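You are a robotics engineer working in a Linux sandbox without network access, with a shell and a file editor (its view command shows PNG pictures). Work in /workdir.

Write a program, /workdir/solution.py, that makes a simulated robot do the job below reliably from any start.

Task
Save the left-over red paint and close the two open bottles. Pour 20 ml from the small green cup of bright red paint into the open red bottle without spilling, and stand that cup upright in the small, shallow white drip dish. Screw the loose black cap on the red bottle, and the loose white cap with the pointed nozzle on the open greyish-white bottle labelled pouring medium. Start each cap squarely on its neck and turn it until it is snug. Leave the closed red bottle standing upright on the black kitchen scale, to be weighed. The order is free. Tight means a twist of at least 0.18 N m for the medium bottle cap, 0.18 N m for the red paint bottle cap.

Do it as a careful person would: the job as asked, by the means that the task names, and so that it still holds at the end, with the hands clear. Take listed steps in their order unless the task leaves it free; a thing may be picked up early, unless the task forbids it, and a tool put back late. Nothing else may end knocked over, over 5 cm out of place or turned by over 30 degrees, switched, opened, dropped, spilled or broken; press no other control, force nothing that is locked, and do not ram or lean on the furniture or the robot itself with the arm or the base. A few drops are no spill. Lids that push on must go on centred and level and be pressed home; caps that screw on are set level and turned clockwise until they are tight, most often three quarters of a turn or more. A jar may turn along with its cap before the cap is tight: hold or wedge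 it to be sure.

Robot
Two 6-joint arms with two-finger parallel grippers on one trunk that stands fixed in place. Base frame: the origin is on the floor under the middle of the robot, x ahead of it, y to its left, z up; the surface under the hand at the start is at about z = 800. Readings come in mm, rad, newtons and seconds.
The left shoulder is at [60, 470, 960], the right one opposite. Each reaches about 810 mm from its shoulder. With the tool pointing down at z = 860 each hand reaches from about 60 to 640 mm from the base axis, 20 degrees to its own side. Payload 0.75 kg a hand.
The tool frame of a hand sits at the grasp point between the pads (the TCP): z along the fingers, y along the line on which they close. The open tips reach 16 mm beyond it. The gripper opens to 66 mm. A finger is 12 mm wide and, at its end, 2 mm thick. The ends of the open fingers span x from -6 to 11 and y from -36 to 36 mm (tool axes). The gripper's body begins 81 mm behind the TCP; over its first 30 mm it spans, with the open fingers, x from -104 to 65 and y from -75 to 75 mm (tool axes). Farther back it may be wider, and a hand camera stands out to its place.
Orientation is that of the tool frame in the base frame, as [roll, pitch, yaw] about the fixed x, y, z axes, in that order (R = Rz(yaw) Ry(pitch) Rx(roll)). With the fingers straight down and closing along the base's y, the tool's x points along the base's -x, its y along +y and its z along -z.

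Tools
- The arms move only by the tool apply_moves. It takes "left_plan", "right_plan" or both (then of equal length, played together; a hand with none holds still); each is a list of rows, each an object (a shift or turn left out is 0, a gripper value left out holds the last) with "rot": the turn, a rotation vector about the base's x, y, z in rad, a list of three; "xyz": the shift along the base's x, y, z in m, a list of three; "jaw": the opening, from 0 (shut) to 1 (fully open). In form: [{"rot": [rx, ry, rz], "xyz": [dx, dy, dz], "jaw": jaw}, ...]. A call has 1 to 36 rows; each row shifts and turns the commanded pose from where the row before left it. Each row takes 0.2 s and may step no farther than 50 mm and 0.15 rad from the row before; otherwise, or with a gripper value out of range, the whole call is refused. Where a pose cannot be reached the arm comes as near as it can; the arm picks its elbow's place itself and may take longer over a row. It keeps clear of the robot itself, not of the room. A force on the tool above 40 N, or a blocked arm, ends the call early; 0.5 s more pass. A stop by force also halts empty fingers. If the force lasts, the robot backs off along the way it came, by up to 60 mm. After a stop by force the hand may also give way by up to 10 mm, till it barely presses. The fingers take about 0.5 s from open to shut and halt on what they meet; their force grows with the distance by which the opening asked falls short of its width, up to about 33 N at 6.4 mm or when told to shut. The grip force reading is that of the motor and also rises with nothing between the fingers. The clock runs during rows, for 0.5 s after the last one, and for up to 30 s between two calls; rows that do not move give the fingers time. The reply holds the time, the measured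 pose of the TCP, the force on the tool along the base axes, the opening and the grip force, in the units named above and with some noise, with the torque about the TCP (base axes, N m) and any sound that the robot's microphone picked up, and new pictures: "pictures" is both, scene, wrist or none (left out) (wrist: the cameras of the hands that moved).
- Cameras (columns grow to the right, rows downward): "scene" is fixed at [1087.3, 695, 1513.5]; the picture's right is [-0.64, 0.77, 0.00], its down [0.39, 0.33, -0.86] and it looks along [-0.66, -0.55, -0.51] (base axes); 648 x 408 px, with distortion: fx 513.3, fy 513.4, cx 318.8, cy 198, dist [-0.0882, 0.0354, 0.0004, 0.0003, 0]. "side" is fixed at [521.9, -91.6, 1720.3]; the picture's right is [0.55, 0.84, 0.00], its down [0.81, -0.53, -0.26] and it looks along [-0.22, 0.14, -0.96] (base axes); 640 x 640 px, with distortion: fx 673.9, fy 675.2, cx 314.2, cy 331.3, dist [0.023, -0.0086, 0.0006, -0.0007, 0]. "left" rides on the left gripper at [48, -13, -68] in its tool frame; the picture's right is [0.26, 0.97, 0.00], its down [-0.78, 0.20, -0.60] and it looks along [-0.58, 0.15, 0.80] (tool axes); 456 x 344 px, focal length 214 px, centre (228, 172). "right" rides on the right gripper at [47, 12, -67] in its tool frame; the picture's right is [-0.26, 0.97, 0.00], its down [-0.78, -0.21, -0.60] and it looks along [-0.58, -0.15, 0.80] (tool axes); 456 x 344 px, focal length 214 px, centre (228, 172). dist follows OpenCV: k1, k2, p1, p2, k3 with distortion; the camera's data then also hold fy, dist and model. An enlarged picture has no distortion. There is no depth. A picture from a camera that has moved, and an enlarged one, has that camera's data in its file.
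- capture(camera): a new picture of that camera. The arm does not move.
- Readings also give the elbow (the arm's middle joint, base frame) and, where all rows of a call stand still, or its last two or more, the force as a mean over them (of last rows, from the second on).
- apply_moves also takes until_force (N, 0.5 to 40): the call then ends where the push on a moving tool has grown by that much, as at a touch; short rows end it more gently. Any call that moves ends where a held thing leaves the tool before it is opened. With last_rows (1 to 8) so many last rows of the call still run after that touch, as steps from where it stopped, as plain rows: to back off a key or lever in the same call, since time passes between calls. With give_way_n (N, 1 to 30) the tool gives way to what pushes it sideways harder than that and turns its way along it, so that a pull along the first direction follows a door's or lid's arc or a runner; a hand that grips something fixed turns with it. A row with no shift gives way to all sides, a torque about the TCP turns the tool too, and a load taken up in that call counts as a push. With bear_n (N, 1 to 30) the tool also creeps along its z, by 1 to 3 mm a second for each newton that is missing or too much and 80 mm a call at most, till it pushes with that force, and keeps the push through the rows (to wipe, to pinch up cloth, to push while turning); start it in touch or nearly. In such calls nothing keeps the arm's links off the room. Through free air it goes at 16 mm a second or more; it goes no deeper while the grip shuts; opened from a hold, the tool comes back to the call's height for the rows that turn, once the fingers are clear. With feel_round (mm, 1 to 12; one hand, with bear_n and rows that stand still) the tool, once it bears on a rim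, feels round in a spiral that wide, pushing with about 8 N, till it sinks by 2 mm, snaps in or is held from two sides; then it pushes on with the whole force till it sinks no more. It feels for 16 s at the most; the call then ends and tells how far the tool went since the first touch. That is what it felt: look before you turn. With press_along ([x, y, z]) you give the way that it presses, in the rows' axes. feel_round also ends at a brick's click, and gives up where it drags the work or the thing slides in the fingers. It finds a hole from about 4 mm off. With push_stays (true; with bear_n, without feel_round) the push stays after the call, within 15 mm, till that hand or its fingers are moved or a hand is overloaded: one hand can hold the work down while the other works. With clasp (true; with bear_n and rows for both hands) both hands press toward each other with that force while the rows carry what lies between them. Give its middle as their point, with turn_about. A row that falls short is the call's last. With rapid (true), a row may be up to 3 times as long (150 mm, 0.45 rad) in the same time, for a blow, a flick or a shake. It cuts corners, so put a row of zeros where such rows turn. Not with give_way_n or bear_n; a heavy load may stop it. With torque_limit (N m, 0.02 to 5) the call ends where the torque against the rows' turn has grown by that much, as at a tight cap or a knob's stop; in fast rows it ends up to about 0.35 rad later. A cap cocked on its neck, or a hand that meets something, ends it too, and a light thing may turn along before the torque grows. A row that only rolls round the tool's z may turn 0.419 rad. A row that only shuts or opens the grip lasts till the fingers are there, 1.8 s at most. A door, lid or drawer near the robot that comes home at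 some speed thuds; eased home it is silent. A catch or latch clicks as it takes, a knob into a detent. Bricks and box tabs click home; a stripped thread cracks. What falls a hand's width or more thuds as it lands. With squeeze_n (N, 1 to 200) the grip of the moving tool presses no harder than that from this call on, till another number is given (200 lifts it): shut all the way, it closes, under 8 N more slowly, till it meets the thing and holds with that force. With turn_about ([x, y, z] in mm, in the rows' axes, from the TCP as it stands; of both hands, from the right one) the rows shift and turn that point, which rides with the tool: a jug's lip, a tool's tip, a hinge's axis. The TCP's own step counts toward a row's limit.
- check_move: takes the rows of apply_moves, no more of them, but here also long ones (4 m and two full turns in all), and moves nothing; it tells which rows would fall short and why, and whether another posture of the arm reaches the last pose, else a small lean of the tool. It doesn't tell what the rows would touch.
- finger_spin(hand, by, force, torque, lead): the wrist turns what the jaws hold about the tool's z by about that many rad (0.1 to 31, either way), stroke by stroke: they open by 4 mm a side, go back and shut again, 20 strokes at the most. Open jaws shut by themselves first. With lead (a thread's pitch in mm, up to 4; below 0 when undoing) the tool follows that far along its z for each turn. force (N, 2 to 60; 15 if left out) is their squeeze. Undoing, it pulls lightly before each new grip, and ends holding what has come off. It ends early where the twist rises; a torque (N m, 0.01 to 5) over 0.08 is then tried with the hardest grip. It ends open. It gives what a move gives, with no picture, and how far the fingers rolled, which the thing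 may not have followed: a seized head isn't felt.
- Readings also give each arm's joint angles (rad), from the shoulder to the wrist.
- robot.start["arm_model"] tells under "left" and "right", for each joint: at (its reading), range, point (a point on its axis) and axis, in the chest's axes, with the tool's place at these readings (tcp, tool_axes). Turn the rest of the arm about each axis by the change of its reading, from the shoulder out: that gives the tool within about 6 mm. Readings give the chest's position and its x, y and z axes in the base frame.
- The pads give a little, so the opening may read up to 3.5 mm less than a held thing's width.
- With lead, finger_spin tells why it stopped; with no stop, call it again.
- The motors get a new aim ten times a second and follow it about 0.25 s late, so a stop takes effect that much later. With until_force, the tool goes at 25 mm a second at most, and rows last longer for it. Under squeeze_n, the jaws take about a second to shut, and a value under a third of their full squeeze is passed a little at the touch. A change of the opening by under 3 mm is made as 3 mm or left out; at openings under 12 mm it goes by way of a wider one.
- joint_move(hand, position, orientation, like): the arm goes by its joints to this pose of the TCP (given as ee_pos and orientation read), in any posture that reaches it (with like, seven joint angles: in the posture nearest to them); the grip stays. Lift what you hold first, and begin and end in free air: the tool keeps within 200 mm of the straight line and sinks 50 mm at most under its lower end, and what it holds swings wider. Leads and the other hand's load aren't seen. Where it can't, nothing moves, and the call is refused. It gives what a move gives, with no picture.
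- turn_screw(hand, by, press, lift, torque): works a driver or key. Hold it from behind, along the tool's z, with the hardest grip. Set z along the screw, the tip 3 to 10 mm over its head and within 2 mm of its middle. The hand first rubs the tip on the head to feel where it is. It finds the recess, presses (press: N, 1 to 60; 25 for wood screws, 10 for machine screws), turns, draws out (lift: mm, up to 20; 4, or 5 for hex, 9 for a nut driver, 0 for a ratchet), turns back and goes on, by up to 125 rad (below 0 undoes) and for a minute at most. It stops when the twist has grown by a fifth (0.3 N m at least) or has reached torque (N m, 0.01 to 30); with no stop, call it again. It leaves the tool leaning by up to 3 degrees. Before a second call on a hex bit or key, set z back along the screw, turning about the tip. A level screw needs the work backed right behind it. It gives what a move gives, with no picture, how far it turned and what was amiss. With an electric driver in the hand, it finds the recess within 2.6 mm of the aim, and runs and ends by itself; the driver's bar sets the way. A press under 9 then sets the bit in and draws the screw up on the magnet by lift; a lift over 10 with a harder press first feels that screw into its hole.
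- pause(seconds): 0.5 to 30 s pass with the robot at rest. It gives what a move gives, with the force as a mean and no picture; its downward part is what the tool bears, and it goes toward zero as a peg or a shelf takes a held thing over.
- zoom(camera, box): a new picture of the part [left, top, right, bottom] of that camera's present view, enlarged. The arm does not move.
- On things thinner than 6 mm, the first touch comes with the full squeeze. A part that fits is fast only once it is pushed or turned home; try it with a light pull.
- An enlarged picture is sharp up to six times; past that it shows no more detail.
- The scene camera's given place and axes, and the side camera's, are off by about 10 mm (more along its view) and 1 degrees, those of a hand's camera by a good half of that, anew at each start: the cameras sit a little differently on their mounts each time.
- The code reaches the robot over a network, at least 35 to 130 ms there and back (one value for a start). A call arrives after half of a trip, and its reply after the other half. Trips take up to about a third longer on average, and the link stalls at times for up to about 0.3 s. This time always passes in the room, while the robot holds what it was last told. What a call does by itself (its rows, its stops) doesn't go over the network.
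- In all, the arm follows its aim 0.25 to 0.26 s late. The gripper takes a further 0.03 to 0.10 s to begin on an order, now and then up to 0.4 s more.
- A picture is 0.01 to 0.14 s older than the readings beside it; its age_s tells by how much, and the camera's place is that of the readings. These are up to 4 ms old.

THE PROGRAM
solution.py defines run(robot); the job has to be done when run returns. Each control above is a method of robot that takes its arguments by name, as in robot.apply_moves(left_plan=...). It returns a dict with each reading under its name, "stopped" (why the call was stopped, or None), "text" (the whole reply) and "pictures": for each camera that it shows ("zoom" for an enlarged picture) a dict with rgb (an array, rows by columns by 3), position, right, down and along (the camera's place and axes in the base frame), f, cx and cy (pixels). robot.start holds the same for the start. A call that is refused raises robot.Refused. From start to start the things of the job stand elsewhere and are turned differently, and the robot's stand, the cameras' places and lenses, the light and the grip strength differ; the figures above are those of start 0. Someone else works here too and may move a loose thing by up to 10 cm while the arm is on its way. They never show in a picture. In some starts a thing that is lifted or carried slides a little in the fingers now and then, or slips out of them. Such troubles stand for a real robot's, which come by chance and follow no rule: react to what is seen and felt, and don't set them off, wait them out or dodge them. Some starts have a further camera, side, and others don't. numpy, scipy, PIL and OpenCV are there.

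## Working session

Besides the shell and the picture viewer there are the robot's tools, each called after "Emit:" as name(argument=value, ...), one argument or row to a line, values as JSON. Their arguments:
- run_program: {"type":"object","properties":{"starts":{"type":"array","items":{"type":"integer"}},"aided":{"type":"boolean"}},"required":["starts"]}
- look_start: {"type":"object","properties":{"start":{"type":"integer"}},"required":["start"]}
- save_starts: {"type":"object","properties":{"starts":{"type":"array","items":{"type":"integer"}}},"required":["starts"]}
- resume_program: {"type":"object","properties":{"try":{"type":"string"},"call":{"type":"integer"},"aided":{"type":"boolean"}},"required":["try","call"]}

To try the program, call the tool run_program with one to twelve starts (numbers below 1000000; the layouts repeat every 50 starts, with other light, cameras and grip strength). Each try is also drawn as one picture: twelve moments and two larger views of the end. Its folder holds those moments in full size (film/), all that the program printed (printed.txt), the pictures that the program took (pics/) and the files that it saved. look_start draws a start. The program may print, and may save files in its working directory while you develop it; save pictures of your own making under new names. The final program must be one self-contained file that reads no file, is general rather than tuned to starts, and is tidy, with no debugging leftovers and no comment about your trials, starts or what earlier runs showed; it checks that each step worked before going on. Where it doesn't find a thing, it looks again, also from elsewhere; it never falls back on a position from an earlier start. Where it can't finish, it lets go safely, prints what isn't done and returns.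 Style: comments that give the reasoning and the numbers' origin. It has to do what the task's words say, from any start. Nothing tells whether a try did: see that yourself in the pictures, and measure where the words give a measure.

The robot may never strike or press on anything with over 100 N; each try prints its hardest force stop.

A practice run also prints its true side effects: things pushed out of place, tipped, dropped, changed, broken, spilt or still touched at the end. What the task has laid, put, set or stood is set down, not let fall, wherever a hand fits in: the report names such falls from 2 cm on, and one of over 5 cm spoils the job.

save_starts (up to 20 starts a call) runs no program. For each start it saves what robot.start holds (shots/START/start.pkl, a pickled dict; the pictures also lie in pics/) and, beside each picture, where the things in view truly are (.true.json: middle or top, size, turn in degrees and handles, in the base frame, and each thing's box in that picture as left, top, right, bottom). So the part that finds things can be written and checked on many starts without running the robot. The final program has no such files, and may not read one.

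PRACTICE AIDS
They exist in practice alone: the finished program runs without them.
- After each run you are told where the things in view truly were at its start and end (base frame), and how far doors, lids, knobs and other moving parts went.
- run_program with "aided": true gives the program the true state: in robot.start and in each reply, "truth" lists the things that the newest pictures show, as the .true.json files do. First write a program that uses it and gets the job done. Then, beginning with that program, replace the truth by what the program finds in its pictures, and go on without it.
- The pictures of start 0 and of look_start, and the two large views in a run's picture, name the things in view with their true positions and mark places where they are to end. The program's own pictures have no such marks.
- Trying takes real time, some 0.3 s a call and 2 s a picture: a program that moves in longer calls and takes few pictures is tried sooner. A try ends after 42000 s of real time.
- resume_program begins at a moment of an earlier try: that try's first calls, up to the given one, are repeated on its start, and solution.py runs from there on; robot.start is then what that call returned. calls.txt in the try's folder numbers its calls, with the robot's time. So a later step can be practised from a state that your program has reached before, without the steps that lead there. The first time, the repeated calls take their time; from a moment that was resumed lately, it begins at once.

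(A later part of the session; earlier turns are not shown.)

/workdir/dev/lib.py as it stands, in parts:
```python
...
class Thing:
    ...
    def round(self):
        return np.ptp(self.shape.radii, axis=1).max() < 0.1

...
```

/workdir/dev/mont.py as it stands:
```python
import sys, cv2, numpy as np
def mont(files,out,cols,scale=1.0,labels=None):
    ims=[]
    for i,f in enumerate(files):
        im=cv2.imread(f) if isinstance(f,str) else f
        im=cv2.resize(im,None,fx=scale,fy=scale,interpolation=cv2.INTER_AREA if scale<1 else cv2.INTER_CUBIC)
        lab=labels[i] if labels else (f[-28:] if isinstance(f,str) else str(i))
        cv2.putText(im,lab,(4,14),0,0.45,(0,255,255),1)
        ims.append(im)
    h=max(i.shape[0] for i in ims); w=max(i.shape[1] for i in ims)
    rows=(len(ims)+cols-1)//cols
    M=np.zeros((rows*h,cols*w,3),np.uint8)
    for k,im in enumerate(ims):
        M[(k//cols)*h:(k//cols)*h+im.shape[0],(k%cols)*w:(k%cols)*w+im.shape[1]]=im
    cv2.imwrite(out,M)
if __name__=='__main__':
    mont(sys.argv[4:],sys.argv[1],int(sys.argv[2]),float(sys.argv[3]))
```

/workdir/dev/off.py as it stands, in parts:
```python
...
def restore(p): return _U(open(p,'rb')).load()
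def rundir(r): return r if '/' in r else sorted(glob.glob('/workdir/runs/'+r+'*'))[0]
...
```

```bash
cd /workdir/dev/src; cat 80_job.py
```

```text
# ---------------------------------------------------------------- handling things

class Hands:
    """Takes, carries and sets down things, and checks each of these steps."""

    def __init__(self, robot):
        self.link = Link(robot)
        self.arms = {name: Arm(self.link, name) for name in ("left", "right")}
        self.eyes = Eyes(self.link, self.arms)
        self.world = World(self.eyes)
        self.planner = None

    def travel(self, arm, goal):
        for q in Room(self.world, arm).route(goal):
            arm.swing(q)

    def park(self, arm):
        if abs(arm.parking - arm.joints).max() > 0.15:
            self.travel(arm, arm.parking)
            arm.reset(arm.parking)

    def look_closer(self):
        """Pictures from the free hands, high over the table."""
        views = []
        for arm in self.arms.values():
            if not arm.load:
                for q in survey_joints(arm):
                    self.travel(arm, q)
                    views.append(self.eyes.look(arm))
                self.park(arm)
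        return views

    def look_around(self):
        """The first time, this calibrates the cameras and the arms."""
        self.world.find_all(self.eyes.overview() if self.eyes.ready else self.eyes.survey(), self.look_closer)
        self.planner = self.planner or Planner(self.world)

    def make_reachable(self, thing, *plans):
        """For a thing at which no plan(pose) has a stance: brings it elsewhere, or a bottle out of its way."""
        for plan in plans:
            stopover = self.planner.stopover(thing, plan)
            if stopover:
                return self.bring(thing, *stopover, direct=True)
        move = self.planner.out_of_the_way(thing)
        if not move:
            raise Trouble(f"no hand can get at the {thing.name} as it stands")
        self.bring(*move, direct=True)

    def grasp(self, thing, plan, squeeze=None):
        """Closes a hand on a thing in the stance that plan(pose) chooses, and returns that arm."""
        for _ in range(5):
            stance = plan(thing.pose)
            for arm in self.planner.free_arms():
                if not stance or arm is not stance.arm:
                    self.park(arm)
            if not stance:
                self.make_reachable(thing, plan)
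                continue
            arm, back = stance.arm, drawn_back(thing, stance.grip)
            arm.jaws(OPEN)
            self.travel(arm, stance.joints)
            arm.settle(thing.pose * back, within=3)
            if self.world.refresh(arm, thing):
                continue
            self.world.measure(thing, arm)
            # The fingertips are lined up just before they pass the thing, and again at the grip.
            arm.go(thing.pose * back.shifted(back.axis * 15), 50, within=1, height=2)
            arm.go(thing.pose * stance.grip, 50, within=1, height=1.2)
            arm.load, thing.home = thing, thing.home or thing.pose
            arm.jaws(0, squeeze or thing.squeeze)
            # The pads give up to 3.5 mm, and a paper cup some more.
            width = 2 * np.interp(stance.grip.at(PAD)[2], thing.shape.heights, thing.shape.radii.mean(1))
            if not -8 < arm.gap - width < 4:
                raise Trouble(f"the fingers closed to {arm.gap:.0f} mm on the {thing.name}, which is {width:.0f} mm wide")
            # Closing has drawn the thing, or the soft arm, to the middle between the fingers.
            thing.carrier, thing.held, thing.width = arm, arm.pose.inverse() * thing.pose, arm.gap
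            thing.held.p[1] -= thing.held.at(UP * stance.grip.at(PAD)[2])[1]
            return arm
        raise Trouble(f"the {thing.name} can't be gripped")

    def take(self, thing, plan):
        arm = self.grasp(thing, plan)
        arm.go(arm.pose.shifted(UP * HOVER), 40, within=3)
        self.check_hold(arm)
        return arm

    @staticmethod
    def check_hold(arm):
        if arm.gap < arm.load.width - 6:
            raise Trouble(f"the {arm.load.name} has slipped out of the fingers")

    def carry(self, arm, goal):
        thing = arm.load
        way = Room(self.world, arm, [thing]).carry(thing, thing.held.inverse(), arm.pose, arm.joints, goal)
        if way is None:
            raise Trouble(f"there is no free way for the {thing.name}")
        for pose in way:
            arm.go(pose, 90, within=4)
            self.check_hold(arm)

    def delivery(self, arm, place, yaws=AROUND):
        thing = arm.load
        return Room(self.world, arm, [thing]).delivery(thing, thing.held.inverse(), arm.pose, arm.joints, place, yaws)

    def put(self, arm, place, yaws=AROUND, support=None):
        """Stands the carried thing at a place, which is in the support's frame if there is one."""
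        def target():
            return support.pose.at(place) if support else place
        thing = arm.load
        for _ in range(4):
            stance = self.delivery(arm, target(), yaws)
            if not stance:
                raise Trouble(f"the {thing.name} can't be set down there as it is held")
            self.carry(arm, stance.pose.shifted(UP * HOVER))
            if not self.world.refresh(arm, support):
                break
        if support and support.round:
            self.world.measure(support, arm)
        self.world.measure_held(thing, arm)
        goal, grip = Pose(target(), stance.pose.R), thing.held.inverse()
        # Lined up once above the dish's rim and once inside it, the thing is set down with a light touch.
        for height in (13, 5):
            arm.go(goal.shifted(UP * height) * grip, 25, within=1, height=2, point=thing.held.p)
        for _ in range(3):
            arm.line(goal.shifted(-UP * 1.5) * grip, 15)
            if thing.pose.p[2] < goal.p[2] + 1:
                break
        self.check_hold(arm)
        if thing.pose.p[2] > goal.p[2] + 4:
            arm.line(arm.pose.shifted(UP * HOVER), 30)
            raise Trouble(f"the {thing.name} came down on something")
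        self.release(arm)

    def release(self, arm):
        """Opens the hand on a standing thing, draws it back and parks it."""
        thing = arm.load
        if thing.carrier is arm:
            thing.rest = Pose(self.world.on_surface(thing.pose.p, thing), rot_z(bearing(thing.pose.R[:, 0])))
            thing.carrier = None
        arm.jaws(OPEN)
        arm.load = None
        back = thing.pose * drawn_back(thing, thing.pose.inverse() * arm.pose)
        # At the end of its reach the arm has to draw in as well.
        ways = [back.shifted(-inward * heading(bearing(back.p - arm.kin.shoulder))) for inward in (0, 8, 20)]
        arm.line(next((way for way in ways if arm.straight(arm.pose, way, 60, arm.joints)), back), 60)
        self.park(arm)

    def bring(self, thing, place, yaws=AROUND, support=None, direct=False):
        """Moves a thing to a place, by way of another unless direct, and sees that it stands there."""
        def target():
            return support.pose.at(place) if support else place

        def plan(pose):
            stance = self.planner.transfer(thing, pose, target(), yaws)
            if direct and not stance:
                raise Trouble(f"no hand can move the {thing.name}")
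            return stance
        if thing.carrier and not self.delivery(thing.carrier, target(), yaws):
            self.set_aside(thing.carrier)
        self.put(thing.carrier or self.take(thing, plan), place, yaws, support)
        self.world.measure(thing)

    def set_aside(self, arm):
        for place in self.planner.spots(arm.load)[::2]:
            if self.delivery(arm, place):
                return self.put(arm, place)
        raise Trouble(f"there is no room to set the {arm.load.name} down")

    def let_go(self):
        """Leaves both hands empty and parked, whatever they were doing; the higher hand goes first.
        What is in the air is set down, not dropped."""
        for arm in sorted(self.arms.values(), key=lambda arm: -arm.pose.p[2]):
            thing = arm.load
            if (thing and thing.carrier is arm and arm.gap > thing.width - 6
                    and thing.pose.p[2] > self.world.on_surface(thing.pose.p, thing)[2] + 4):
                self.set_aside(arm)
            elif thing:
                self.release(arm)
            self.park(arm)


# ---------------------------------------------------------------- the job

ML = 20
DENSITY = 1.33  # g/ml, from weighing known volumes of this paint on the scale
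TIGHT = 0.3  # N m: the 0.18 asked, and a margin for the running friction that the stop counts in
# A cap drops this far (mm) over its neck to the thread, and goes down by so much more till it is tight.
DROP, THREAD = 9.4, 4.0


class Job(Hands):
    def __init__(self, robot):
        super().__init__(robot)
        self.scale, self.cup, self.dish, self.red, self.medium = map(
            self.world.things.get, ("scale", "cup", "dish", "red bottle", "medium bottle"))
        self.caps = {self.red: self.world.things["black cap"], self.medium: self.world.things["white cap"]}
        self.tare = None  # the scale's reading before any paint was poured
        self.tilted = 22  # how far the cup has been emptied (degrees); filled to 1 cm below its rim it runs at 24

    def steps(self):
        return [("find the things", self.look_around),
                ("pour 20 ml into the red bottle", self.pour),
                ("stand the cup in the dish", self.cup_to_dish),
                ("close the red bottle", partial(self.close, self.red)),
                ("stand the red bottle on the scale", self.red_to_scale),
                ("close the medium bottle", partial(self.close, self.medium)),
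                ("put the medium bottle back", self.medium_home),
                ("see that all is still in place", self.last_look)]

    def red_to_scale(self):
        if norm(self.red.pose.p - self.scale.pose.at(PAN)) > 30:
            self.bring(self.red, PAN, support=self.scale)

    def cup_to_dish(self):
        if not self.world.cup_in_dish():
            self.bring(self.cup, UP * DISH_FLOOR, support=self.dish)
        if not self.world.cup_in_dish():
            raise Trouble("the cup stands beside the dish's middle")

    def medium_home(self):
        """It was only moved to be worked on, so it goes back where it stood, facing as it did."""
        home = self.medium.home
        off = self.medium.pose.minus(home)
        if norm(off[:3]) > 30 or norm(off[3:]) > 0.35:
            places = home.p + np.array(list(product((0, -15, 15), (0, -15, 15), [0])))
            for place in self.planner.free(self.medium, places, home.p, 8)[:1]:
                self.bring(self.medium, place, bearing(home.R[:, 0]) + np.array([0, -0.12, 0.12]))

    def last_look(self):
        self.look_around()
        self.cup_to_dish()
        self.red_to_scale()

    # -------- pouring

    def weigh(self, cameras):
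        """The scale's reading or None, from the first of the cameras that shows it; that one moves to the front."""
        for name in list(cameras):
            view = self.eyes.close_up(name, self.scale.pose.at(DISPLAY), 45)
            grams = view and read_display(view, self.scale.pose)
            if grams is not None:
                cameras.sort(key=lambda camera: camera != name)
                return grams
        return None

    def tip(self, arm, pouring, start, end, rate):
        """Tilts the cup from start to end (degrees) at a rate (degrees a second)."""
        tilts = start + (end - start) * arm.eased(abs(end - start) / (0.2 * rate))
        path = arm.kin.trace([pouring.cup(degrees) * self.cup.held.inverse() for degrees in tilts], arm.joints)
        if path is None:
            raise Trouble("the arm can't tilt the cup so far")
        arm.follow(path, rest=0)

    def pour(self):
        """The bottle stands on the scale, so that the scale tells how much has gone in."""
        def poured():
            for _ in range(3):
                grams = self.weigh(cameras)
                if grams is not None:
                    self.tare = grams if self.tare is None else self.tare
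                    return (grams - self.tare) / DENSITY
            raise Trouble("no camera can read the scale")
        self.red_to_scale()
        arm = self.take(self.cup, self.planner.pour_grip)
        for _ in range(4):
            best = self.planner.pouring(Room(self.world, arm, [self.cup]), self.cup.held.inverse(), arm.pose, arm.joints)
            if not best:
                raise Trouble("the cup can't be brought to the bottle as it is held")
            _, pouring, path = best
            self.carry(arm, pouring.ready())
            if not self.world.refresh(arm, self.red):
                break
        if norm(self.red.pose.p - self.scale.pose.at(PAN)) > 50:
            raise Trouble("the red bottle no longer stands on the scale's pan")
        watcher = self.planner.free_arms()[0]
        cameras = [watcher.name, *self.eyes.fixed]
        watcher.jaws(OPEN)
        for lookout in self.planner.lookouts(watcher, arm, path):
            self.travel(watcher, lookout)
            self.eyes.look(watcher)
            if self.weigh(cameras[:1]) is not None:
                break
        for _ in range(4):
            ml = poured()  # this reading is sure, since the cup is too far off to touch the bottle
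            if ml > ML - 2:
                print(f"{ml:.1f} ml poured")
                return self.park(watcher)
            self.world.measure(self.red, arm, watcher)
            self.world.measure_held(self.cup, arm, watcher)
            arm.go(pouring.cup(0) * self.cup.held.inverse(), 30, within=2)
            self.dose(arm, pouring, poured, ml)
            arm.line(pouring.ready() * self.cup.held.inverse(), 30)
        raise Trouble("the paint doesn't arrive in the bottle")

    def dose(self, arm, pouring, poured, first):
        """Tilts in steps till paint runs; what has run out at that tilt then tells the tilt for the
        rest. The steps are wide because the thick paint stalls at the lip after small ones."""
        tilt, ml = 0, first
        self.tilted -= 4  # the cup may sit a little differently than the last time
        try:
            while ml < ML - 1.5:
                if self.tilted >= Pouring.TILT[-1]:
                    raise Trouble(f"the cup is empty after {ml:.0f} ml")
                goal = pouring.tilt_for(self.tilted, ML - ml)
                self.tilted = goal if ml > first + 1.5 else min(goal, self.tilted + 6)
                self.tip(arm, pouring, tilt, self.tilted, 8)
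                tilt = self.tilted
                arm.settle(pouring.cup(tilt) * self.cup.held.inverse(), 2, self.cup.held.at(Pouring.LIP), tries=2)
                self.check_hold(arm)
                readings = [poured()]
                while readings[-1] < ML - 0.5 and (len(readings) < 3 or readings[-1] > readings[-3] + 0.5):
                    self.link.call("pause", seconds=0.7)
                    readings.append(poured())
                ml = readings[-1]
        finally:
            # Tilted back a little, the cup stays over the mouth till the last drops have fallen.
            self.tip(arm, pouring, tilt, max(tilt - 15, 0), 20)
            self.link.call("pause", seconds=3)
            self.tip(arm, pouring, max(tilt - 15, 0), 0, 12)

    # -------- closing

    def close(self, bottle):
        """One hand holds the bottle on the table, since it would turn along, and the other screws."""
        cap = self.caps[bottle]
        for _ in range(4):
            works = self.planner.work_places(bottle, cap)
            _, place, holder, turner, fetch = works[0]
            if cap.joined or fetch(cap.pose):
                break
            self.make_reachable(cap, *[work.fetch for work in works])
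        if place is not None:
            self.bring(bottle, place)
        self.grasp(bottle, partial(self.planner.side_hold, holder, bottle), 28)
        holder.line(holder.pose.shifted(-UP * 3), 15)  # the soft arm would let the bottle float
        if cap.joined:
            self.over_cap(bottle, cap, turner)
        else:
            self.take(cap, partial(self.planner.cap_grip, turner, cap, [], []))
            self.start_cap(bottle, cap, turner)
        self.tighten(bottle, cap, turner)
        self.release(turner)
        self.release(holder)
        self.world.measure(bottle)

    def start_cap(self, bottle, cap, turner):
        """Sets the cap squarely on the neck and gives it half a turn; from then on it is part of the bottle."""
        def sunk():
            return (bottle.pose.at(UP * bottle.shape.height) - cap.pose.p)[2]
        for _ in range(3):
            # The hand stops short, where its camera still sees the mouth beyond the cap.
            top = self.planner.on_neck(turner, cap, bottle.pose.at(UP * bottle.shape.height))
            self.carry(turner, top.shifted(UP * 25 - top.R[:, 0] * 25) * cap.held)
            self.eyes.look(turner)
            self.world.measure_held(cap, turner)
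            if cap.held.axis @ -UP < np.cos(0.08) or norm(cap.held.p[:2]) > 3.7:
                raise Trouble(f"the {cap.name} sits askew in the fingers")
            self.world.measure(bottle, turner)
            top = top.shifted(bottle.pose.at(UP * bottle.shape.height) - (top * cap.held).p)
            for height in (12, 4):
                turner.go(top.shifted(UP * height), 25, within=0.9, height=2.5, point=cap.held.p, tries=3)
            turner.line(top.shifted(-UP * 3), 10)
            self.check_hold(turner)
            turner.jaws(0)
            turner.bear(6)
            if sunk() < DROP - 4:  # with under a millimetre of play, it often catches on the rim
                turner.bear(6, feel_round=4)
            if sunk() > DROP - 4:
                # A cap that is on straight runs freely for well over half a turn; a cocked one jams.
                start = turner.rolled
                if not self.screw(turner, 2.5):
                    bottle.put_on(cap, bottle.shape.height - DROP - THREAD)
                    turner.load = bottle
                    return
                turner.bear(2, start - turner.rolled - 0.1)
            turner.relax()
            turner.line(top.shifted(UP * 20), 20)
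        raise Trouble(f"the {cap.name} won't go on squarely")

    def over_cap(self, bottle, cap, turner):
        """Brings the open hand round a cap that is already on its neck."""
        top = self.planner.on_neck(turner, cap, bottle.pose.at(UP * (bottle.shape.height - cap.shape.height + 2)))
        above = turner.kin.inverse(top.shifted(UP * (cap.shape.height + 10)))
        if above is None:
            raise Trouble(f"the {cap.name} is out of reach")
        turner.jaws(OPEN)
        self.travel(turner, above)
        turner.load = bottle
        turner.go(top, 40, height=1.5)

    @staticmethod
    def screw(turner, angle):
        """Turns a cap clockwise under a light push, which follows the thread down; says whether its
        twist reached TIGHT."""
        stopped = turner.bear(5, angle, torque_limit=TIGHT)
        if stopped and "torque grew" not in stopped:
            raise Trouble(f"the {turner.name} arm was {stopped}")
        return bool(stopped)

    def tighten(self, bottle, cap, turner):
        """Turns stroke by stroke. A cap that binds in the fingers can feign a stop, so each stop is tried
        with a fresh grip and a slow stroke; as that begins without twist, it also feels all of it."""
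        stopped = False
        for _ in range(7):
            turner.jaws(0)
            if abs(turner.gap - 2 * cap.shape.radius) > 4:
                raise Trouble(f"the fingers don't hold the {cap.name}")
            start, trial = turner.rolled, stopped
            stopped = self.screw(turner, 1.8 if trial else min(3.5, STROKE - start))
            if trial and stopped and turner.rolled < start + 0.3:  # the wrist and the pads give less than that
                return
            turner.relax()
            turner.jaws(2 * cap.shape.radius + 14)
            turner.play([turner.command - turner.roll(STROKE + turner.rolled)])
            # The fingertips must stay above the cap's edge, or they would grip the bottle's shoulder.
            foot = bottle.pose.at(UP * (bottle.shape.height - cap.shape.height + 1))
            turner.settle(self.planner.on_neck(turner, cap, foot), within=2.5)
        raise Trouble(f"the {cap.name} turns and turns without getting tight")


def run(robot):
    job = Job(robot)
    steps, failures = job.steps(), 0
    while steps and failures < 4:
        try:
            if failures:
                job.let_go()
                job.look_around()
            steps[0][1]()
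            steps, failures = steps[1:], 0
        except (Trouble, robot.Refused) as trouble:
            print(f"Trying to {steps[0][0]}: {trouble}")
            failures += 1
    if steps:
        try:
            job.let_go()
        except (Trouble, robot.Refused) as trouble:
            print(f"Trying to let go: {trouble}")
        print("Not done: " + "; ".join(name for name, _ in steps))
```

```bash
cd /workdir/dev; cat dbg.py nt.sh show.py off.py mv2.py ed.py build.sh; cat tfind.py
```

```text
# ---- development helpers
import pickle, time, io, traceback, os
np.set_printoptions(suppress=True,precision=2,linewidth=170)
LOG=[]; TAG=['']; CALLS=[0]; MOVES=[]; NOTES=[]; JOB=[None]; TRUTH={}
TRUE={'scale':'kitchen scale','cup':'red paint cup','dish':'shallow drip dish','red bottle':'red paint bottle','medium bottle':'pouring medium bottle','black cap':'red paint bottle cap','white cap':'medium bottle cap'}
class _Pickler(pickle.Pickler):
    def persistent_id(self,o):
        if o is ROBOT[0] and o is not None: return 'robot'
        if isinstance(o,type) and globals().get(o.__name__) is o and o.__name__ not in ('Rotation','product'): return 'class '+o.__name__
class _Unpickler(pickle.Unpickler):
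    def persistent_load(self,k): return ROBOT[0] if k=='robot' else globals()[k[6:]]
ROBOT=[None]
def save(path,o):
    with open(path,'wb') as f: _Pickler(f).dump(o)
def restore(path): return _Unpickler(open(path,'rb')).load()
def now(): return JOB[0].link.readings.get('time_s',0) if JOB[0] else 0
def note(*a):
    NOTES.append('%6.1f #%d '%(now(),CALLS[0])+' '.join(str(x) for x in a))
    with open('notes.txt','a') as f: f.write(NOTES[-1]+'\n')
_take=Eyes.take
def _logged(self,name,box=None):
    v=_take(self,name,box); v.time=self.link.readings.get('time_s'); v.tag=TAG[0]; v.box=box; v.call=CALLS[0]; v.fits=[]
    LOG.append(v)
    if len(LOG)>45: LOG[-46]=light(LOG[-46])
    return v
Eyes.take=_logged
_call=Link.call
def _counted(self,control,**a):
    CALLS[0]+=1
    r=_call(self,control,**a)
    for t in r.get('truth') or []: TRUTH[t['name']]=dict(t,call=CALLS[0])
    if 'sound' in r.get('text','').lower() or 'hear' in r.get('text','').lower(): note('SOUND',[l for l in r['text'].split('\n') if 'sound' in l.lower() or 'hear' in l.lower()])
    return r
Link.call=_counted
_send=Arm.send
def _tracked(self,rows,**o):
    q0=self.read_joints(); s=None
    try: _send(self,rows,**o)
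    except Trouble as e: s=str(e); note('STOPPED',s,self.pose.p); raise
    finally: MOVES.append(dict(arm=self.name,n=len(rows),q0=q0,q=self.read_joints(),cmd=self.command,lags=self.lags.copy(),pose=self.pose,gap=self.gap,o=o,stopped=s,F=self.reading('wrist_force'),T=self.reading('wrist_torque'),tag=TAG[0],t=now(),call=CALLS[0]))
Arm.send=_tracked
def vs_truth(thing):
    t=TRUTH.get(TRUE[thing.name])
    if not t or CALLS[0]-t['call']>5 or 'centre' not in t: return ''
    return 'true-mine %s tilt %s'%((np.array(t['centre'])-thing.pose.at(UP*thing.shape.height/2)).round(1),t.get('tilt'))
def _traced(cls,name,after=None):
    f=getattr(cls,name)
    def g(self,*a,**k):
        old=TAG[0]; TAG[0]=name+':'+','.join(getattr(x,'name','') for x in a if hasattr(x,'name')); n=len(LOG); t0=time.process_time()
        before=a[0].pose if a and isinstance(a[0],Thing) else None
        try:
            r=f(self,*a,**k)
            note(TAG[0],after(self,a,r,before) if after else '','cpu %.0f'%(time.process_time()-t0) if time.process_time()-t0>4 else '')
            return r
        except Trouble as e:
            note(TAG[0],'TROUBLE',e); raise
        finally:
            if cls is World:
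                for v in LOG[n:]: v.fits=[(t.shape,t.pose) for t in ([a[0]] if before else self.others())]
            TAG[0]=old
    setattr(cls,name,g)
def _m(self,a,r,before):
    d=a[0].pose.minus(before)
    return 'at %s moved %s %s deg tilt %.1f like %.2f %s'%(a[0].pose.p.round(1),d[:3].round(1),np.degrees(d[3:]).round(1),np.degrees(np.arccos(min(1,a[0].pose.axis[2]))),LIKE[0],vs_truth(a[0]))
LIKE=[0]
_like=World.likeness
def _l(self,*a):
    r=_like(self,*a); LIKE[0]=r[0]; return r
World.likeness=_l
_traced(World,'measure',_m); _traced(World,'measure_held',_m)
_traced(World,'refresh',lambda s,a,r,b:r)
_traced(World,'search',lambda s,a,r,b:'%s %s %s'%(r,a[0].pose and a[0].pose.p.round(),vs_truth(a[0]) if r else ''))
_traced(Arm,'jaws',lambda s,a,r,b:'%s %s -> %.1f F %s'%(s.name,a,s.gap,s.reading('finger_force')))
for _n in ('carry','put','release','take'): _traced(Hands,_n)
_traced(Job,'weigh',lambda s,a,r,b:'%s %s'%(r,a[0][0]))
_traced(Job,'tip',lambda s,a,r,b:'%.1f -> %.1f'%(a[2],a[3]))
_bear=Arm.bear
def _b(self,*a,**k):
    p0=self.pose.p; r0=self.rolled; r=_bear(self,*a,**k)
    note('  bear',self.name,np.round(a,2),k,'moved',(self.pose.p-p0).round(1),'z %.1f rolled %.2f'%(self.pose.p[2],self.rolled-r0),'T',self.reading('wrist_torque'),r and r[24:70]); return r
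Arm.bear=_b
_settle=Arm.settle
def _s(self,goal,*a,**k):
    n=CALLS[0]; off=Pose(k.get('point',a[1] if len(a)>1 else (0,0,0))); m0=(goal*off).minus(self.pose*off); _settle(self,goal,*a,**k); m=(goal*off).minus(self.pose*off)
    note('  settle',self.name,(goal*off).p.round(),m0[:3].round(1),'->',m[:3].round(1),'%.1fdeg'%np.degrees(norm(m[3:])),'n',CALLS[0]-n,'F',np.round(self.reading('wrist_force')))
Arm.settle=_s
def light(v):
    if v.rgb.ndim<3: return v
    w=View.__new__(View); w.__dict__.update({k:x for k,x in v.__dict__.items() if k!='edges'})
    w.rgb=cv2.imencode('.jpg',v.rgb,[cv2.IMWRITE_JPEG_QUALITY,96,cv2.IMWRITE_JPEG_SAMPLING_FACTOR,cv2.IMWRITE_JPEG_SAMPLING_FACTOR_444])[1]; return w
def dump():
    save('log.pkl',[light(v) for v in LOG]); save('moves.pkl',MOVES)
RESUME=None; STOP=None
_steps=Job.steps
def _steps_(self):
    JOB[0]=self; steps=_steps(self); first=0
    def wrapped(k,n,f):
        def g():
            if k==STOP: raise KeyboardInterrupt
            note('=====',k,n)
            if k: save('state_%d.pkl'%k,(self,k,CALLS[0]))
            return f()
        return g
    return [(n,wrapped(k,n,f)) for k,(n,f) in enumerate(steps)][getattr(self,'first',0):]
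Job.steps=_steps_
_run=run; _Job=Job
def run(robot):
    ROBOT[0]=robot
    if RESUME:
        job,k,CALLS[0]=restore(RESUME); job.first=k; job.link.readings.update(robot.start)
        Job.__init__=lambda self,robot:None
        Job.__new__=lambda cls,*a:job if a else object.__new__(cls)
    try: _run(robot)
    except KeyboardInterrupt: pass
    except Exception: print(traceback.format_exc()[-900:])
    finally: dump(); print('time',now(),'calls',CALLS[0],'pics',len(LOG),'cpu',round(time.process_time()))
#!/bin/bash
# nt.sh RUN from to : notes, weighings folded
sed -n "/===== $2/,/===== $3/p" /workdir/runs/$1/notes.txt | awk '{if ($3=="weigh:") printf "%s%s ",$4,($5=="right"||$5=="left")?"":substr($5,1,2); else print}' | cut -c1-${4:-190}
"""show.py RUN calls(a-b,c,...)|tag cols size"""
from off import *
V=load(sys.argv[1]); cols=int(sys.argv[3]); size=int(sys.argv[4])
def want(v):
    for w in sys.argv[2].split(','):
        if w[0].isdigit():
            a=w.split('-')
            if int(a[0])<=v.call<=int(a[-1]): return True
        elif v.tag.startswith(w): return True
vs=[v for v in V if want(v)][eval('np.s_['+sys.argv[5]+']') if len(sys.argv)>5 else np.s_[:]]
ims=[]
for v in vs:
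    im=cv2.resize(np.clip(bgr(v)*1.3,0,255).astype(np.uint8),None,fx=1.5,fy=1.5,interpolation=cv2.INTER_CUBIC)
    for sh,p in v.fits: draw(v,sh,p,1.5,im=im)
    im=cv2.resize(im,(size,int(v.rgb.shape[0]*size/v.rgb.shape[1])),interpolation=cv2.INTER_AREA); h=int(size*.8)
    if im.shape[0]>h: im=cv2.resize(im,(int(size*h/im.shape[0]),h),interpolation=cv2.INTER_AREA)
    ims.append(cv2.copyMakeBorder(im,0,h-im.shape[0],0,size-im.shape[1],cv2.BORDER_CONSTANT))
mont(ims,'dev/m1.png',cols,1,[f'#{v.call} {v.tag} {v.name}' for v in vs]); print(len(vs))
import sys,pickle,glob,json,time; sys.path.insert(0,'/workdir/dev')
from lib import *
import lib
from mont import mont
np.set_printoptions(suppress=True,precision=2,linewidth=170)
class _U(pickle.Unpickler):
    def persistent_load(self,k): return None if k=='robot' else getattr(lib,k[6:])
def restore(p): return _U(open(p,'rb')).load()
def rundir(r): return r if '/' in r else sorted(glob.glob('/workdir/runs/'+r+'*'))[0]
def load(run):
    V=restore(rundir(run)+'/log.pkl')
    for v in V: v.rgb=cv2.imdecode(v.rgb,1)
    return V
def bgr(v): return v.rgb[...,::-1].copy()
def draw(v,shape,pose,scale=2,col=(0,255,0),im=None,gain=1.4):
    if im is None: im=cv2.resize(np.clip(bgr(v)*gain,0,255).astype(np.uint8),None,fx=scale,fy=scale,interpolation=cv2.INTER_CUBIC)
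    P,_=shape.outline(pose.inverse().at(v.pose.p))
    for u in (v.pixels(pose.at(P))+.5)*scale-.5:
        if abs(u).max()<1e4: cv2.circle(im,(int(u[0]*16),int(u[1]*16)),14,col,-1,cv2.LINE_AA,4)
    return im
def crop(im,v,c,rad,scale,size=400):
    u=(v.pixels(c)+.5)*scale; r=v.f*rad/norm(c-v.pose.p)*scale
    M=np.array([[size/2/r,0,size/2-u[0]*size/2/r],[0,size/2/r,size/2-u[1]*size/2/r]])
    return cv2.warpAffine(im,M,(size,size),flags=cv2.INTER_LINEAR)
from off import *
M=restore(rundir(sys.argv[1])+'/moves.pkl'); a,b=map(int,sys.argv[2].split('-')); prev={}
for m in M:
    c0=prev.get(m['arm'],m['cmd']); prev[m['arm']]=m['cmd']
    if a<=m['call']<=b: print(m['call'],m['arm'][0],'%2d'%m['n'],m['pose'].p.round(1),'dcmd',((m['cmd']-c0)*1000).round().astype(int),'dq',((m['q']-m['q0'])*1000).round().astype(int),'cmd-q',((m['cmd']-m['q'])*1000).round().astype(int))
def edit(p,*pairs):
    p='/workdir/dev/'+p; s=open(p).read()
    for a,b in pairs:
        assert s.count(a)==1,(p,a,s.count(a))
        s=s.replace(a,b)
    open(p,'w').write(s)
def between(p,a,b,new):
    p='/workdir/dev/'+p; s=open(p).read(); i=s.index(a); j=s.index(b,i) if b else len(s)
    open(p,'w').write(s[:i]+new+s[j:])
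#!/bin/bash
# build.sh [extra files]: library (+ extras) -> solution.py
cd /workdir; cat dev/src/*.py > dev/lib.py; cat dev/lib.py "$@" > solution.py; python3 -m py_compile solution.py
from off import *
TRUE={'scale':'kitchen scale','cup':'red paint cup','dish':'shallow drip dish','red bottle':'red paint bottle','medium bottle':'pouring medium bottle','black cap':'red paint bottle cap','white cap':'medium bottle cap'}
for run in sorted(glob.glob(sys.argv[1])):
    V,T=load(run); vs=[v for v in V if getattr(v,'used',0) and v.name not in sys.argv[2:]]
    st=pickle.load(open('shots/%s/start.pkl'%run.split('start')[1],'rb'))
    for v in vs: v.white=np.percentile(st['pictures'][v.name]['rgb'].mean(2),85)
    print({v.name:round(v.white) for v in vs},[round(np.percentile(v.rgb.mean(2),85)) for v in vs])
    W=World(None); t0=time.time(); out=[]
    for n,th in W.things.items():
        ok=W.search(th,vs,(200,-500),(800,500)); t=T[TRUE[n]]
        if not ok: out.append(n+' NOT FOUND'); continue
        out.append('%s %s %.2f/%.2f'%(n[:5],(th.pose.p[:2]-t['centre'][:2]).round().astype(int),W.likeness(th,th.pose,vs)[0],tone_share(th,th.pose,vs,W.hider(th)))+(' %d'%np.degrees(wrap(bearing(th.pose.R[:,0])-np.radians(t['yaw']))) if n=='cup' else ''))
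    print(run[-7:],' | '.join(out),round(time.time()-t0))
```

```bash
cd /workdir; cat runs/033_start70/printed.txt; grep -n "=====" runs/033_start70/notes.txt; dev/nt.sh 033_start70 3 9 | head -90
```

```text
19.5 ml poured
Trying to close the red bottle: the fingers closed to 0 mm on the red bottle, which is 53 mm wide
Trying to close the red bottle: the fingers closed to 0 mm on the red bottle, which is 53 mm wide
Trying to close the red bottle: the fingers closed to 0 mm on the red bottle, which is 53 mm wide
Trying to close the red bottle: the fingers closed to 0 mm on the red bottle, which is 53 mm wide
Not done: close the red bottle; stand the red bottle on the scale; close the medium bottle; put the medium bottle back; see that all is still in place
time 638.9 calls 439 pics 171 cpu 120
1:   0.0 #0 ===== 0 find the things
9:  57.8 #29 ===== 1 pour 20 ml into the red bottle
96: 264.4 #165 ===== 2 stand the cup in the dish
109: 290.6 #185 ===== 3 close the red bottle
140: 396.7 #269 ===== 3 close the red bottle
172: 505.6 #352 ===== 3 close the red bottle
187: 580.7 #405 ===== 3 close the red bottle
 290.6 #185 ===== 3 close the red bottle
 299.7 #186 jaws: left (66.0,) -> 65.7 F 0.1 
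 302.5 #187   settle left [ 398.  347. 1003.] [ 0.1 -0.3 -2.5] -> [ 0.1 -0.3 -2.5] 0.9deg n 0 F [ 3. -0.  7.]
 302.5 #190 refresh:left,red bottle False 
 302.5 #193 measure:red bottle,left at [397.1 346.9 818. ] moved [-0.4 -0.1  0. ] [0. 0. 0.] deg tilt 0.0 like 0.57 true-mine [ 2.9  2.1 -0.7] tilt 0 
 306.1 #194   settle left [397. 347. 988.] [ 0.  -0.3 -0.4] -> [ 0.  -0.3 -0.4] 0.4deg n 0 F [ 4. -0.  8.]
 309.9 #196   settle left [397. 347. 934.] [-0.4  0.5 -1. ] -> [-0.1  0.4  0. ] 0.2deg n 1 F [ 3. -2.  7.]
 311.8 #197 jaws: left (0, 20) -> 51.5 F 18.8 
 313.7 #198   settle left [397. 347. 954.] [ 0.2 -0.3  1.8] -> [ 0.2 -0.3  1.8] 0.2deg n 0 F [ -1.  -0. -12.]
 313.7 #198 take:red bottle  
 319.2 #199   settle left [273.  29. 952.] [ 1.  -1.9  3. ] -> [ 1.  -1.9  3. ] 0.8deg n 0 F [-8. 16. -4.]
 320.2 #200   settle left [273.  29. 936.] [-0.6 -0.3  2.6] -> [-0.6 -0.3  2.6] 0.2deg n 0 F [ 3. -4.  6.]
 320.2 #200 carry:left  
 320.2 #203 refresh:left False 
 320.2 #206 measure_held:red bottle,left at [274.6  30.1 815.8] moved [ 0.5 -0.1 -1.3] [-0.1  0.2  0. ] deg tilt 0.2 like 0.50 true-mine [1.4 2.2 0.5] tilt 1 
 330.0 #213   settle left [273.  29. 813.] [ 0.7 -1.4  0.6] -> [-0.2 -1.   1.4] 0.3deg n 6 F [ 1. -2.  5.]
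 339.1 #220   settle left [273.  29. 805.] [-0.3 -1.  -0.3] -> [ 0.9 -0.9  1.7] 0.6deg n 6 F [-6. 18. -7.]
 342.7 #222 jaws: left (66.0,) -> 66.1 F 0.1 
 351.0 #225 release:left  
 351.0 #225 put:left  
 351.0 #227 measure:red bottle at [272.8  32.8 800. ] moved [-0.1  1.7  0. ] [0. 0. 0.] deg tilt 0.0 like 0.57 true-mine [ 1.2  1.2 -0.7] tilt 0 
 352.9 #228 jaws: left (66.0,) -> 66.1 F 0.0 
 367.9 #236   settle left [243.  93. 891.] [-23.    4.8  22.6] -> [-18.9   0.8  24.2] 7.8deg n 6 F [-1. -1.  3.]
 367.9 #239 refresh:left,red bottle False 
 367.9 #242 measure:red bottle,left at [272.8  32.8 800. ] moved [0. 0. 0.] [0. 0. 0.] deg tilt 0.0 like 0.40 true-mine [ 1.2  1.2 -0.7] tilt 0 
 376.9 #249   settle left [250.  80. 890.] [-14.6 -19.4  40.3] -> [-17.1 -21.3  42.6] 13.5deg n 6 F [0. 3. 3.]
 384.9 #256   settle left [269.  41. 886.] [  1.9 -60.4  38.7] -> [  3.4 -54.3  34.1] 12.4deg n 6 F [-3.  2. -7.]
 387.9 #257 jaws: left (0, 28) -> 0.0 F 17.4 
 389.6 #258 jaws: left (66.0,) -> 65.5 F 0.1 
 396.7 #261 release:left  
 396.7 #269 search:red bottle True [291.  11. 800.] true-mine [ 0.7  0.8 -0.7] tilt 0 
 396.7 #269 ===== 3 close the red bottle
 408.2 #270 jaws: left (66.0,) -> 65.5 F 0.1 
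 416.6 #274   settle left [291.  11. 985.] [ 2.5 13.   8.9] -> [-1.1  1.8  0.3] 0.2deg n 3 F [-12.  25.  -8.]
 416.6 #277 refresh:left,red bottle False 
 416.6 #280 measure:red bottle,left at [291.   10.9 800. ] moved [-0.3 -0.4  0. ] [0. 0. 0.] deg tilt 0.0 like 0.51 true-mine [ 1.   1.1 -0.7] tilt 0 
 420.2 #281   settle left [291.  11. 970.] [-0.3  0.4 -1.6] -> [-0.3  0.4 -1.6] 0.3deg n 0 F [ 13. -27.   5.]
 424.0 #283   settle left [291.  11. 916.] [ 0.4 -0.   3.1] -> [ 0.5 -0.5 -0.2] 0.7deg n 1 F [-10.  21.  -3.]
 425.9 #284 jaws: left (0, 20) -> 50.8 F 19.5 
 429.1 #286   settle left [291.  11. 937.] [ 0.3 -0.6  4.6] -> [-0.1  0.3 -1. ] 0.2deg n 1 F [ -2.   3. -10.]
 429.1 #286 take:red bottle  
 431.2 #287   settle left [273.  29. 938.] [-0.4 -0.6  2.6] -> [-0.4 -0.6  2.6] 0.3deg n 0 F [ 12. -23.  -0.]
 432.2 #288   settle left [273.  29. 937.] [-0.  -0.7 -0.2] -> [-0.  -0.7 -0.2] 0.2deg n 0 F [ 12. -24.   0.]
 432.2 #288 carry:left  
 432.2 #291 search:white cap False [ 369. -151.  800.]  
 432.2 #291 refresh:left False 
 432.2 #294 measure_held:red bottle,left at [273.2  29.7 820.5] moved [-0.3  0.5  0.3] [-0.1  0.5 -0. ] deg tilt 0.4 like 0.45 true-mine [ 1.3  2.  -0.2] tilt 0 
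 444.2 #301   settle left [273.  29. 813.] [ 0.9 -2.2  1.9] -> [0.9 0.4 0.7] 0.4deg n 6 F [ 3. -8.  5.]
 447.4 #303   settle left [273.  29. 805.] [-2.2 -2.3 -0.7] -> [ 0.1 -0.7 -0.4] 0.2deg n 1 F [ 3. -3.  3.]
 450.9 #305 jaws: left (66.0,) -> 65.9 F 0.1 
 459.2 #308 release:left  
 459.2 #308 put:left  
 459.2 #310 measure:red bottle at [274.4  28.8 800. ] moved [1.3 0.1 0. ] [0. 0. 0.] deg tilt 0.0 like 0.56 true-mine [ 1.6  1.2 -0.7] tilt 0 
 461.1 #311 jaws: left (66.0,) -> 65.9 F 0.0 
 475.9 #319   settle left [245.  89. 891.] [-29.4   8.8  17.7] -> [-23.6  -0.7  22.4] 8.4deg n 6 F [ 1. -2.  8.]
 475.9 #322 search:medium bottle True [476. -78. 800.] true-mine [3.3 2.9 0. ] tilt 0 
 475.9 #322 refresh:left,red bottle False 
 475.9 #325 measure:red bottle,left at [274.4  28.8 800. ] moved [0. 0. 0.] [0. 0. 0.] deg tilt 0.0 like 0.44 true-mine [ 1.6  1.2 -0.7] tilt 0 
 486.3 #332   settle left [251.  76. 890.] [-23.7 -29.9  58.2] -> [-17.5 -35.2  51. ] 18.2deg n 6 F [-1. -1. -2.]
 494.2 #339   settle left [270.  37. 886.] [  1.7 -75.3  48.8] -> [  3.9 -67.8  34.8] 16.3deg n 6 F [-4.  6.  4.]
 497.0 #340 jaws: left (0, 28) -> 0.0 F 25.7 
 498.8 #341 jaws: left (66.0,) -> 66.1 F 0.0 
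 505.6 #344 release:left  
 505.6 #352 ===== 3 close the red bottle
 513.4 #353 jaws: left (66.0,) -> 66.1 F 0.0 
 528.1 #361   settle left [245.  89. 891.] [-52.8  14.   26. ] -> [-43.6  -0.5  31.8] 14.1deg n 6 F [ 2. -4.  4.]
 528.1 #364 search:red bottle True [271.  18. 800.] true-mine [ 2.2  3.  -0.7] tilt 0 
 528.1 #364 refresh:left,red bottle True 
 530.9 #365 jaws: left (66.0,) -> 66.1 F 0.0 
 541.0 #372   settle left [242.  79. 891.] [-46.5   5.1  38.4] -> [-42.8  -2.6  30.8] 14.1deg n 6 F [ 2. -0.  6.]
 541.0 #375 refresh:left,red bottle False 
 541.0 #378 measure:red bottle,left at [270.4  17.6 800. ] moved [-0.4 -0.3  0. ] [0. 0. 0.] deg tilt 0.0 like 0.54 true-mine [ 1.6  1.4 -0.7] tilt 0 
 552.2 #385   settle left [248.  65. 890.] [-47.    5.9  33. ] -> [-42.9  -0.6  30. ] 13.6deg n 6 F [ 4. -5. -6.]
 562.1 #392   settle left [267.  26. 886.] [-44.1   1.3  40.3] -> [-42.5   0.9  22.1] 12.5deg n 6 F [ 3. -5. -9.]
 565.1 #393 jaws: left (0, 28) -> 0.0 F 26.4 
 566.9 #394 jaws: left (66.0,) -> 66.1 F 0.1 
 580.7 #397 release:left  
 580.7 #405 search:red bottle True [241. -21. 800.] true-mine [ 2.5  1.3 -0.7] tilt 0 
 580.7 #405 ===== 3 close the red bottle
 589.6 #406 jaws: left (66.0,) -> 66.1 F 0.0 
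 604.4 #414   settle left [218.  42. 891.] [-40.2  -1.4  27.7] -> [-38.   -4.5  31.6] 12.8deg n 6 F [ 1. -2. -0.]
 604.4 #417 search:medium bottle True [476. -78. 800.] true-mine [2.8 3.1 0. ] tilt 0 
 604.4 #417 refresh:left,red bottle False 
 604.4 #420 measure:red bottle,left at [243.3 -21.2 800. ] moved [1.8 0.2 0. ] [0. 0. 0.] deg tilt 0.0 like 0.42 true-mine [ 0.7  1.2 -0.7] tilt 0 
 614.5 #427   settle left [225.  28. 890.] [-35.7 -27.6  47.2] -> [-30.8 -39.3  55.2] 19.7deg n 6 F [  4.  -4. -11.]
 622.0 #434   settle left [240. -13. 886.] [-16.  -81.8  53.7] -> [-15.2 -78.7  46.6] 19.7deg n 6 F [ 1. -0. -6.]
 625.0 #435 jaws: left (0, 28) -> 0.0 F 25.8 
 626.7 #436 jaws: left (66.0,) -> 66.1 F 0.0 
 638.9 #439 release:left  
```

```bash
cd /workdir/dev; python3 mv2.py 033_start70 228-257; python3 - <<'E'
from off import *
M=restore(rundir('033_start70')+'/moves.pkl')
for m in M:
    if 228<=m['call']<=257 and m['arm']=='left': print(m['call'],m['q'].round(3),m['cmd'].round(3),m['F'])
job,k,c=restore(rundir('033_start70')+'/state_3.pkl')
a=job.arms['left']; print(a.kin.low,a.kin.high,a.kin.shoulder,a.cal.x)
E
sed -n 229,238p ../runs/033_start70/calls.txt | cut -c1-400
```

```text
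228 l  4 [ 299.6  461.9 1127.3] dcmd [-21  12   4  75  -1  13] dq [-1  0  1  3  1  4] cmd-q [ 1 -9  1  1 -1  3]
229 l 25 [250.4 149.  883.5] dcmd [ 1142   793  1098   -77 -3389   -13] dq [ 1066   727  1013   -63 -3141    -7] cmd-q [  77   57   85  -13 -250   -3]
230 l  8 [266.3  88.6 868.6] dcmd [  25   43 -239  -10  214    0] dq [  41   75 -220    5  181  -14] cmd-q [  61   24   66  -29 -217   10]
231 l  3 [261.3  90.7 867.8] dcmd [ -3   0  30 -17 -16   6] dq [ -1   2  15 -22 -19  10] cmd-q [  60   22   82  -24 -214    6]
232 l  3 [265.1  93.1 867.8] dcmd [ 0  0 -1 26 -1  6] dq [-3  0  1 17 -1  3] cmd-q [  63   22   80  -14 -214    8]
233 l  3 [262.5  91.9 867.5] dcmd [  1   0   1 -23  -1   4] dq [  0   0   1 -16   0   1] cmd-q [  64   22   80  -22 -215   11]
234 l  3 [263.4  92.6 867.3] dcmd [-1  0  0  9  0  1] dq [-2  0  0  2  1  6] cmd-q [  65   22   79  -14 -216    7]
235 l  3 [264.8  93.7 866.9] dcmd [  0   0   0   1   0 -14] dq [  3   1   1  17   0 -12] cmd-q [  63   22   79  -30 -216    4]
236 l  3 [262.3  92.5 867.1] dcmd [ 0  0  0 -8 -2 12] dq [ -1  -1   1 -17   1  10] cmd-q [  64   23   78  -21 -219    6]
243 l  9 [264.5  99.3 849.6] dcmd [  2  15 -64  11  56  -7] dq [-9  3  1  8 83 -8] cmd-q [  74   36   14  -19 -246    7]
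244 l  3 [264.9  99.9 848. ] dcmd [ 1  0 21 -9 -4  8] dq [-4  1 -1 -5  6  0] cmd-q [  78   34   36  -23 -256   15]
245 l  3 [264.7  99.7 848.1] dcmd [ 0  0  1 -2 -4 10] dq [-2  1  0 -6 -2  9] cmd-q [  80   33   37  -19 -258   16]
246 l  3 [266.  100.1 848.2] dcmd [ 0  0  0  6 -1 -1] dq [-2  0 -1  4  1  0] cmd-q [  82   34   38  -17 -261   15]
247 l  3 [266.  100.2 848.1] dcmd [ 0  0  0  2  1 -1] dq [0 0 0 0 0 0] cmd-q [  83   34   38  -15 -260   14]
248 l  3 [266.1 100.2 848. ] dcmd [ 0  0  0  2  0 -1] dq [ 0  1  0  0 -1  0] cmd-q [  83   33   38  -12 -260   14]
249 l  3 [267.  101.2 847.2] dcmd [ 0  0  0  2 -1  0] dq [0 0 1 7 2 0] cmd-q [  83   32   37  -18 -263   13]
250 l 13 [267.  101.2 847.2] dcmd [  -1   56 -191   -6  114  -13] dq [0 0 0 0 0 0] cmd-q [  81   89 -154  -24 -149    0]
251 l  3 [266.6  98.3 849.4] dcmd [ 12 -17 -17  12  -5  -2] dq [10  0 -6 15 -4 -1] cmd-q [  83   72 -165  -27 -150    0]
252 l  3 [266.6  97.5 849.7] dcmd [-2  2 -2 -8  0 -2] dq [ 1 -1 -2  0  3  1] cmd-q [  80   74 -165  -34 -153   -3]
253 l  3 [265.7  96.3 850.2] dcmd [ 0  0  0 -1  0 -2] dq [ 1  0 -1 -5 -1 -1] cmd-q [  79   75 -164  -30 -152   -4]
254 l  3 [265.8  95.9 850.6] dcmd [-1  0 -1 -1  0 -2] dq [-1  0 -1 -3 -1  1] cmd-q [  79   75 -163  -28 -151   -7]
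255 l  3 [266.1  95.5 851.3] dcmd [ 0  0  0  0  0 -2] dq [ 0  0 -1  1 -2 -8] cmd-q [  79   75 -163  -29 -149   -1]
256 l  3 [265.5  95.2 851.8] dcmd [-1  0 -1 -2  0 23] dq [ -2  -1   0 -10  -1  25] cmd-q [  81   77 -164  -21 -148   -3]
257 l  4 [266.6  95.2 851.1] dcmd [0 0 0 0 0 0] dq [ 0  0 -2  5  8 -1] cmd-q [  81   77 -161  -27 -156   -2]
228 [-0.   -0.36  1.71 -0.    1.8  -0.  ] [-0.   -0.37  1.71 -0.    1.8  -0.  ] [4.6, 0.0, 6.1]
229 [ 1.06  0.37  2.72 -0.06 -1.34 -0.01] [ 1.14  0.43  2.81 -0.08 -1.59 -0.01] [5.9, -5.1, 8.0]
230 [ 1.11  0.44  2.5  -0.06 -1.16 -0.02] [ 1.17  0.47  2.57 -0.09 -1.38 -0.01] [-2.5, 8.6, 9.5]
231 [ 1.1   0.45  2.52 -0.08 -1.18 -0.01] [ 1.16  0.47  2.6  -0.1  -1.39 -0.01] [2.1, -7.1, 5.2]
232 [ 1.1   0.45  2.52 -0.06 -1.18 -0.01] [ 1.16  0.47  2.6  -0.08 -1.39 -0.  ] [-0.8, -1.9, 1.0]
233 [ 1.1   0.45  2.52 -0.08 -1.18 -0.01] [ 1.17  0.47  2.6  -0.1  -1.39  0.  ] [2.7, -4.7, 4.1]
234 [ 1.1   0.45  2.52 -0.08 -1.18 -0.  ] [ 1.16  0.47  2.6  -0.09 -1.39  0.  ] [0.8, -2.1, 2.5]
235 [ 1.1   0.45  2.52 -0.06 -1.18 -0.01] [ 1.17  0.47  2.6  -0.09 -1.39 -0.01] [3.5, -2.2, 4.7]
236 [ 1.1   0.45  2.52 -0.08 -1.18 -0.01] [ 1.17  0.47  2.6  -0.1  -1.39  0.  ] [-1.2, -1.4, 3.2]
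243 [ 1.09  0.45  2.52 -0.07 -1.09 -0.01] [ 1.17  0.48  2.53 -0.09 -1.34 -0.01] [-2.8, 2.3, 5.5]
244 [ 1.09  0.45  2.52 -0.07 -1.09 -0.01] [ 1.17  0.48  2.56 -0.1  -1.34  0.  ] [-4.7, 2.2, 4.8]
245 [ 1.09  0.45  2.52 -0.08 -1.09 -0.  ] [ 1.17  0.48  2.56 -0.1  -1.35  0.01] [-2.4, 0.5, 8.1]
246 [ 1.09  0.45  2.52 -0.08 -1.09 -0.  ] [ 1.17  0.48  2.56 -0.09 -1.35  0.01] [-0.1, 1.5, 2.8]
247 [ 1.09  0.45  2.52 -0.08 -1.09 -0.  ] [ 1.17  0.48  2.56 -0.09 -1.35  0.01] [0.0, 1.5, 3.9]
248 [ 1.09  0.45  2.52 -0.08 -1.09 -0.  ] [ 1.17  0.48  2.56 -0.09 -1.35  0.01] [-0.1, 1.2, 2.3]
249 [ 1.09  0.45  2.52 -0.07 -1.09 -0.  ] [ 1.17  0.48  2.56 -0.09 -1.35  0.01] [0.2, 2.9, 3.1]
250 [ 1.09  0.45  2.52 -0.07 -1.09 -0.  ] [ 1.17  0.54  2.37 -0.09 -1.24 -0.  ] [-2.6, 3.0, 8.2]
251 [ 1.1   0.45  2.51 -0.05 -1.09 -0.  ] [ 1.18  0.52  2.35 -0.08 -1.24 -0.01] [-1.3, 6.9, -6.5]
252 [ 1.1   0.45  2.51 -0.05 -1.09 -0.  ] [ 1.18  0.53  2.35 -0.09 -1.24 -0.01] [-2.0, 6.8, -5.0]
253 [ 1.1   0.45  2.51 -0.06 -1.09 -0.01] [ 1.18  0.53  2.35 -0.09 -1.24 -0.01] [-4.6, 5.6, -6.5]
254 [ 1.1   0.45  2.51 -0.06 -1.09 -0.  ] [ 1.18  0.53  2.34 -0.09 -1.24 -0.01] [-4.5, 4.2, -4.2]
255 [ 1.1   0.45  2.51 -0.06 -1.09 -0.01] [ 1.18  0.53  2.34 -0.09 -1.24 -0.01] [-0.9, 3.0, -1.9]
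256 [ 1.09  0.45  2.51 -0.07 -1.09  0.01] [ 1.18  0.53  2.34 -0.09 -1.24  0.01] [-2.8, 2.3, -7.1]
257 [ 1.09  0.45  2.5  -0.07 -1.08  0.01] [ 1.18  0.53  2.34 -0.09 -1.24  0.01] [-0.2, 1.3, -7.9]
[-3.05 -1.82  0.03 -3.05 -1.83 -3.05] [3.05 1.22 3.11 3.05 2.2  3.05] [ 60.  470.  960.2] [-0.03 -0.01  0.01  0.08 -0.    0.01  0.    0.   -0.    0.    9.08 -2.33 -5.61 -0.01 -0.01 -0.  ]
229 358.5 s apply_moves
230 360.7 s apply_moves
231 361.9 s apply_moves
232 363.1 s apply_moves
233 364.3 s apply_moves
234 365.5 s apply_moves
235 366.7 s apply_moves
236 367.9 s apply_moves
237 368.1 s capture
238 368.2 s capture
```

```bash
cd /workdir; ls runs/033_start70 runs/033_start70/film; cd dev; python3 show.py 033_start70 237-242 3 600
```

```text
runs/033_start70:
calls.txt
film
film.png
log.pkl
moves.pkl
notes.txt
pics
printed.txt
solution.py
state_1.pkl
state_2.pkl
state_3.pkl

runs/033_start70/film:
00_0s.png
01_31s.png
02_105s.png
03_126s.png
04_156s.png
05_196s.png
06_272s.png
07_320s.png
08_368s.png
09_433s.png
10_576s.png
11_639s.png
6
```

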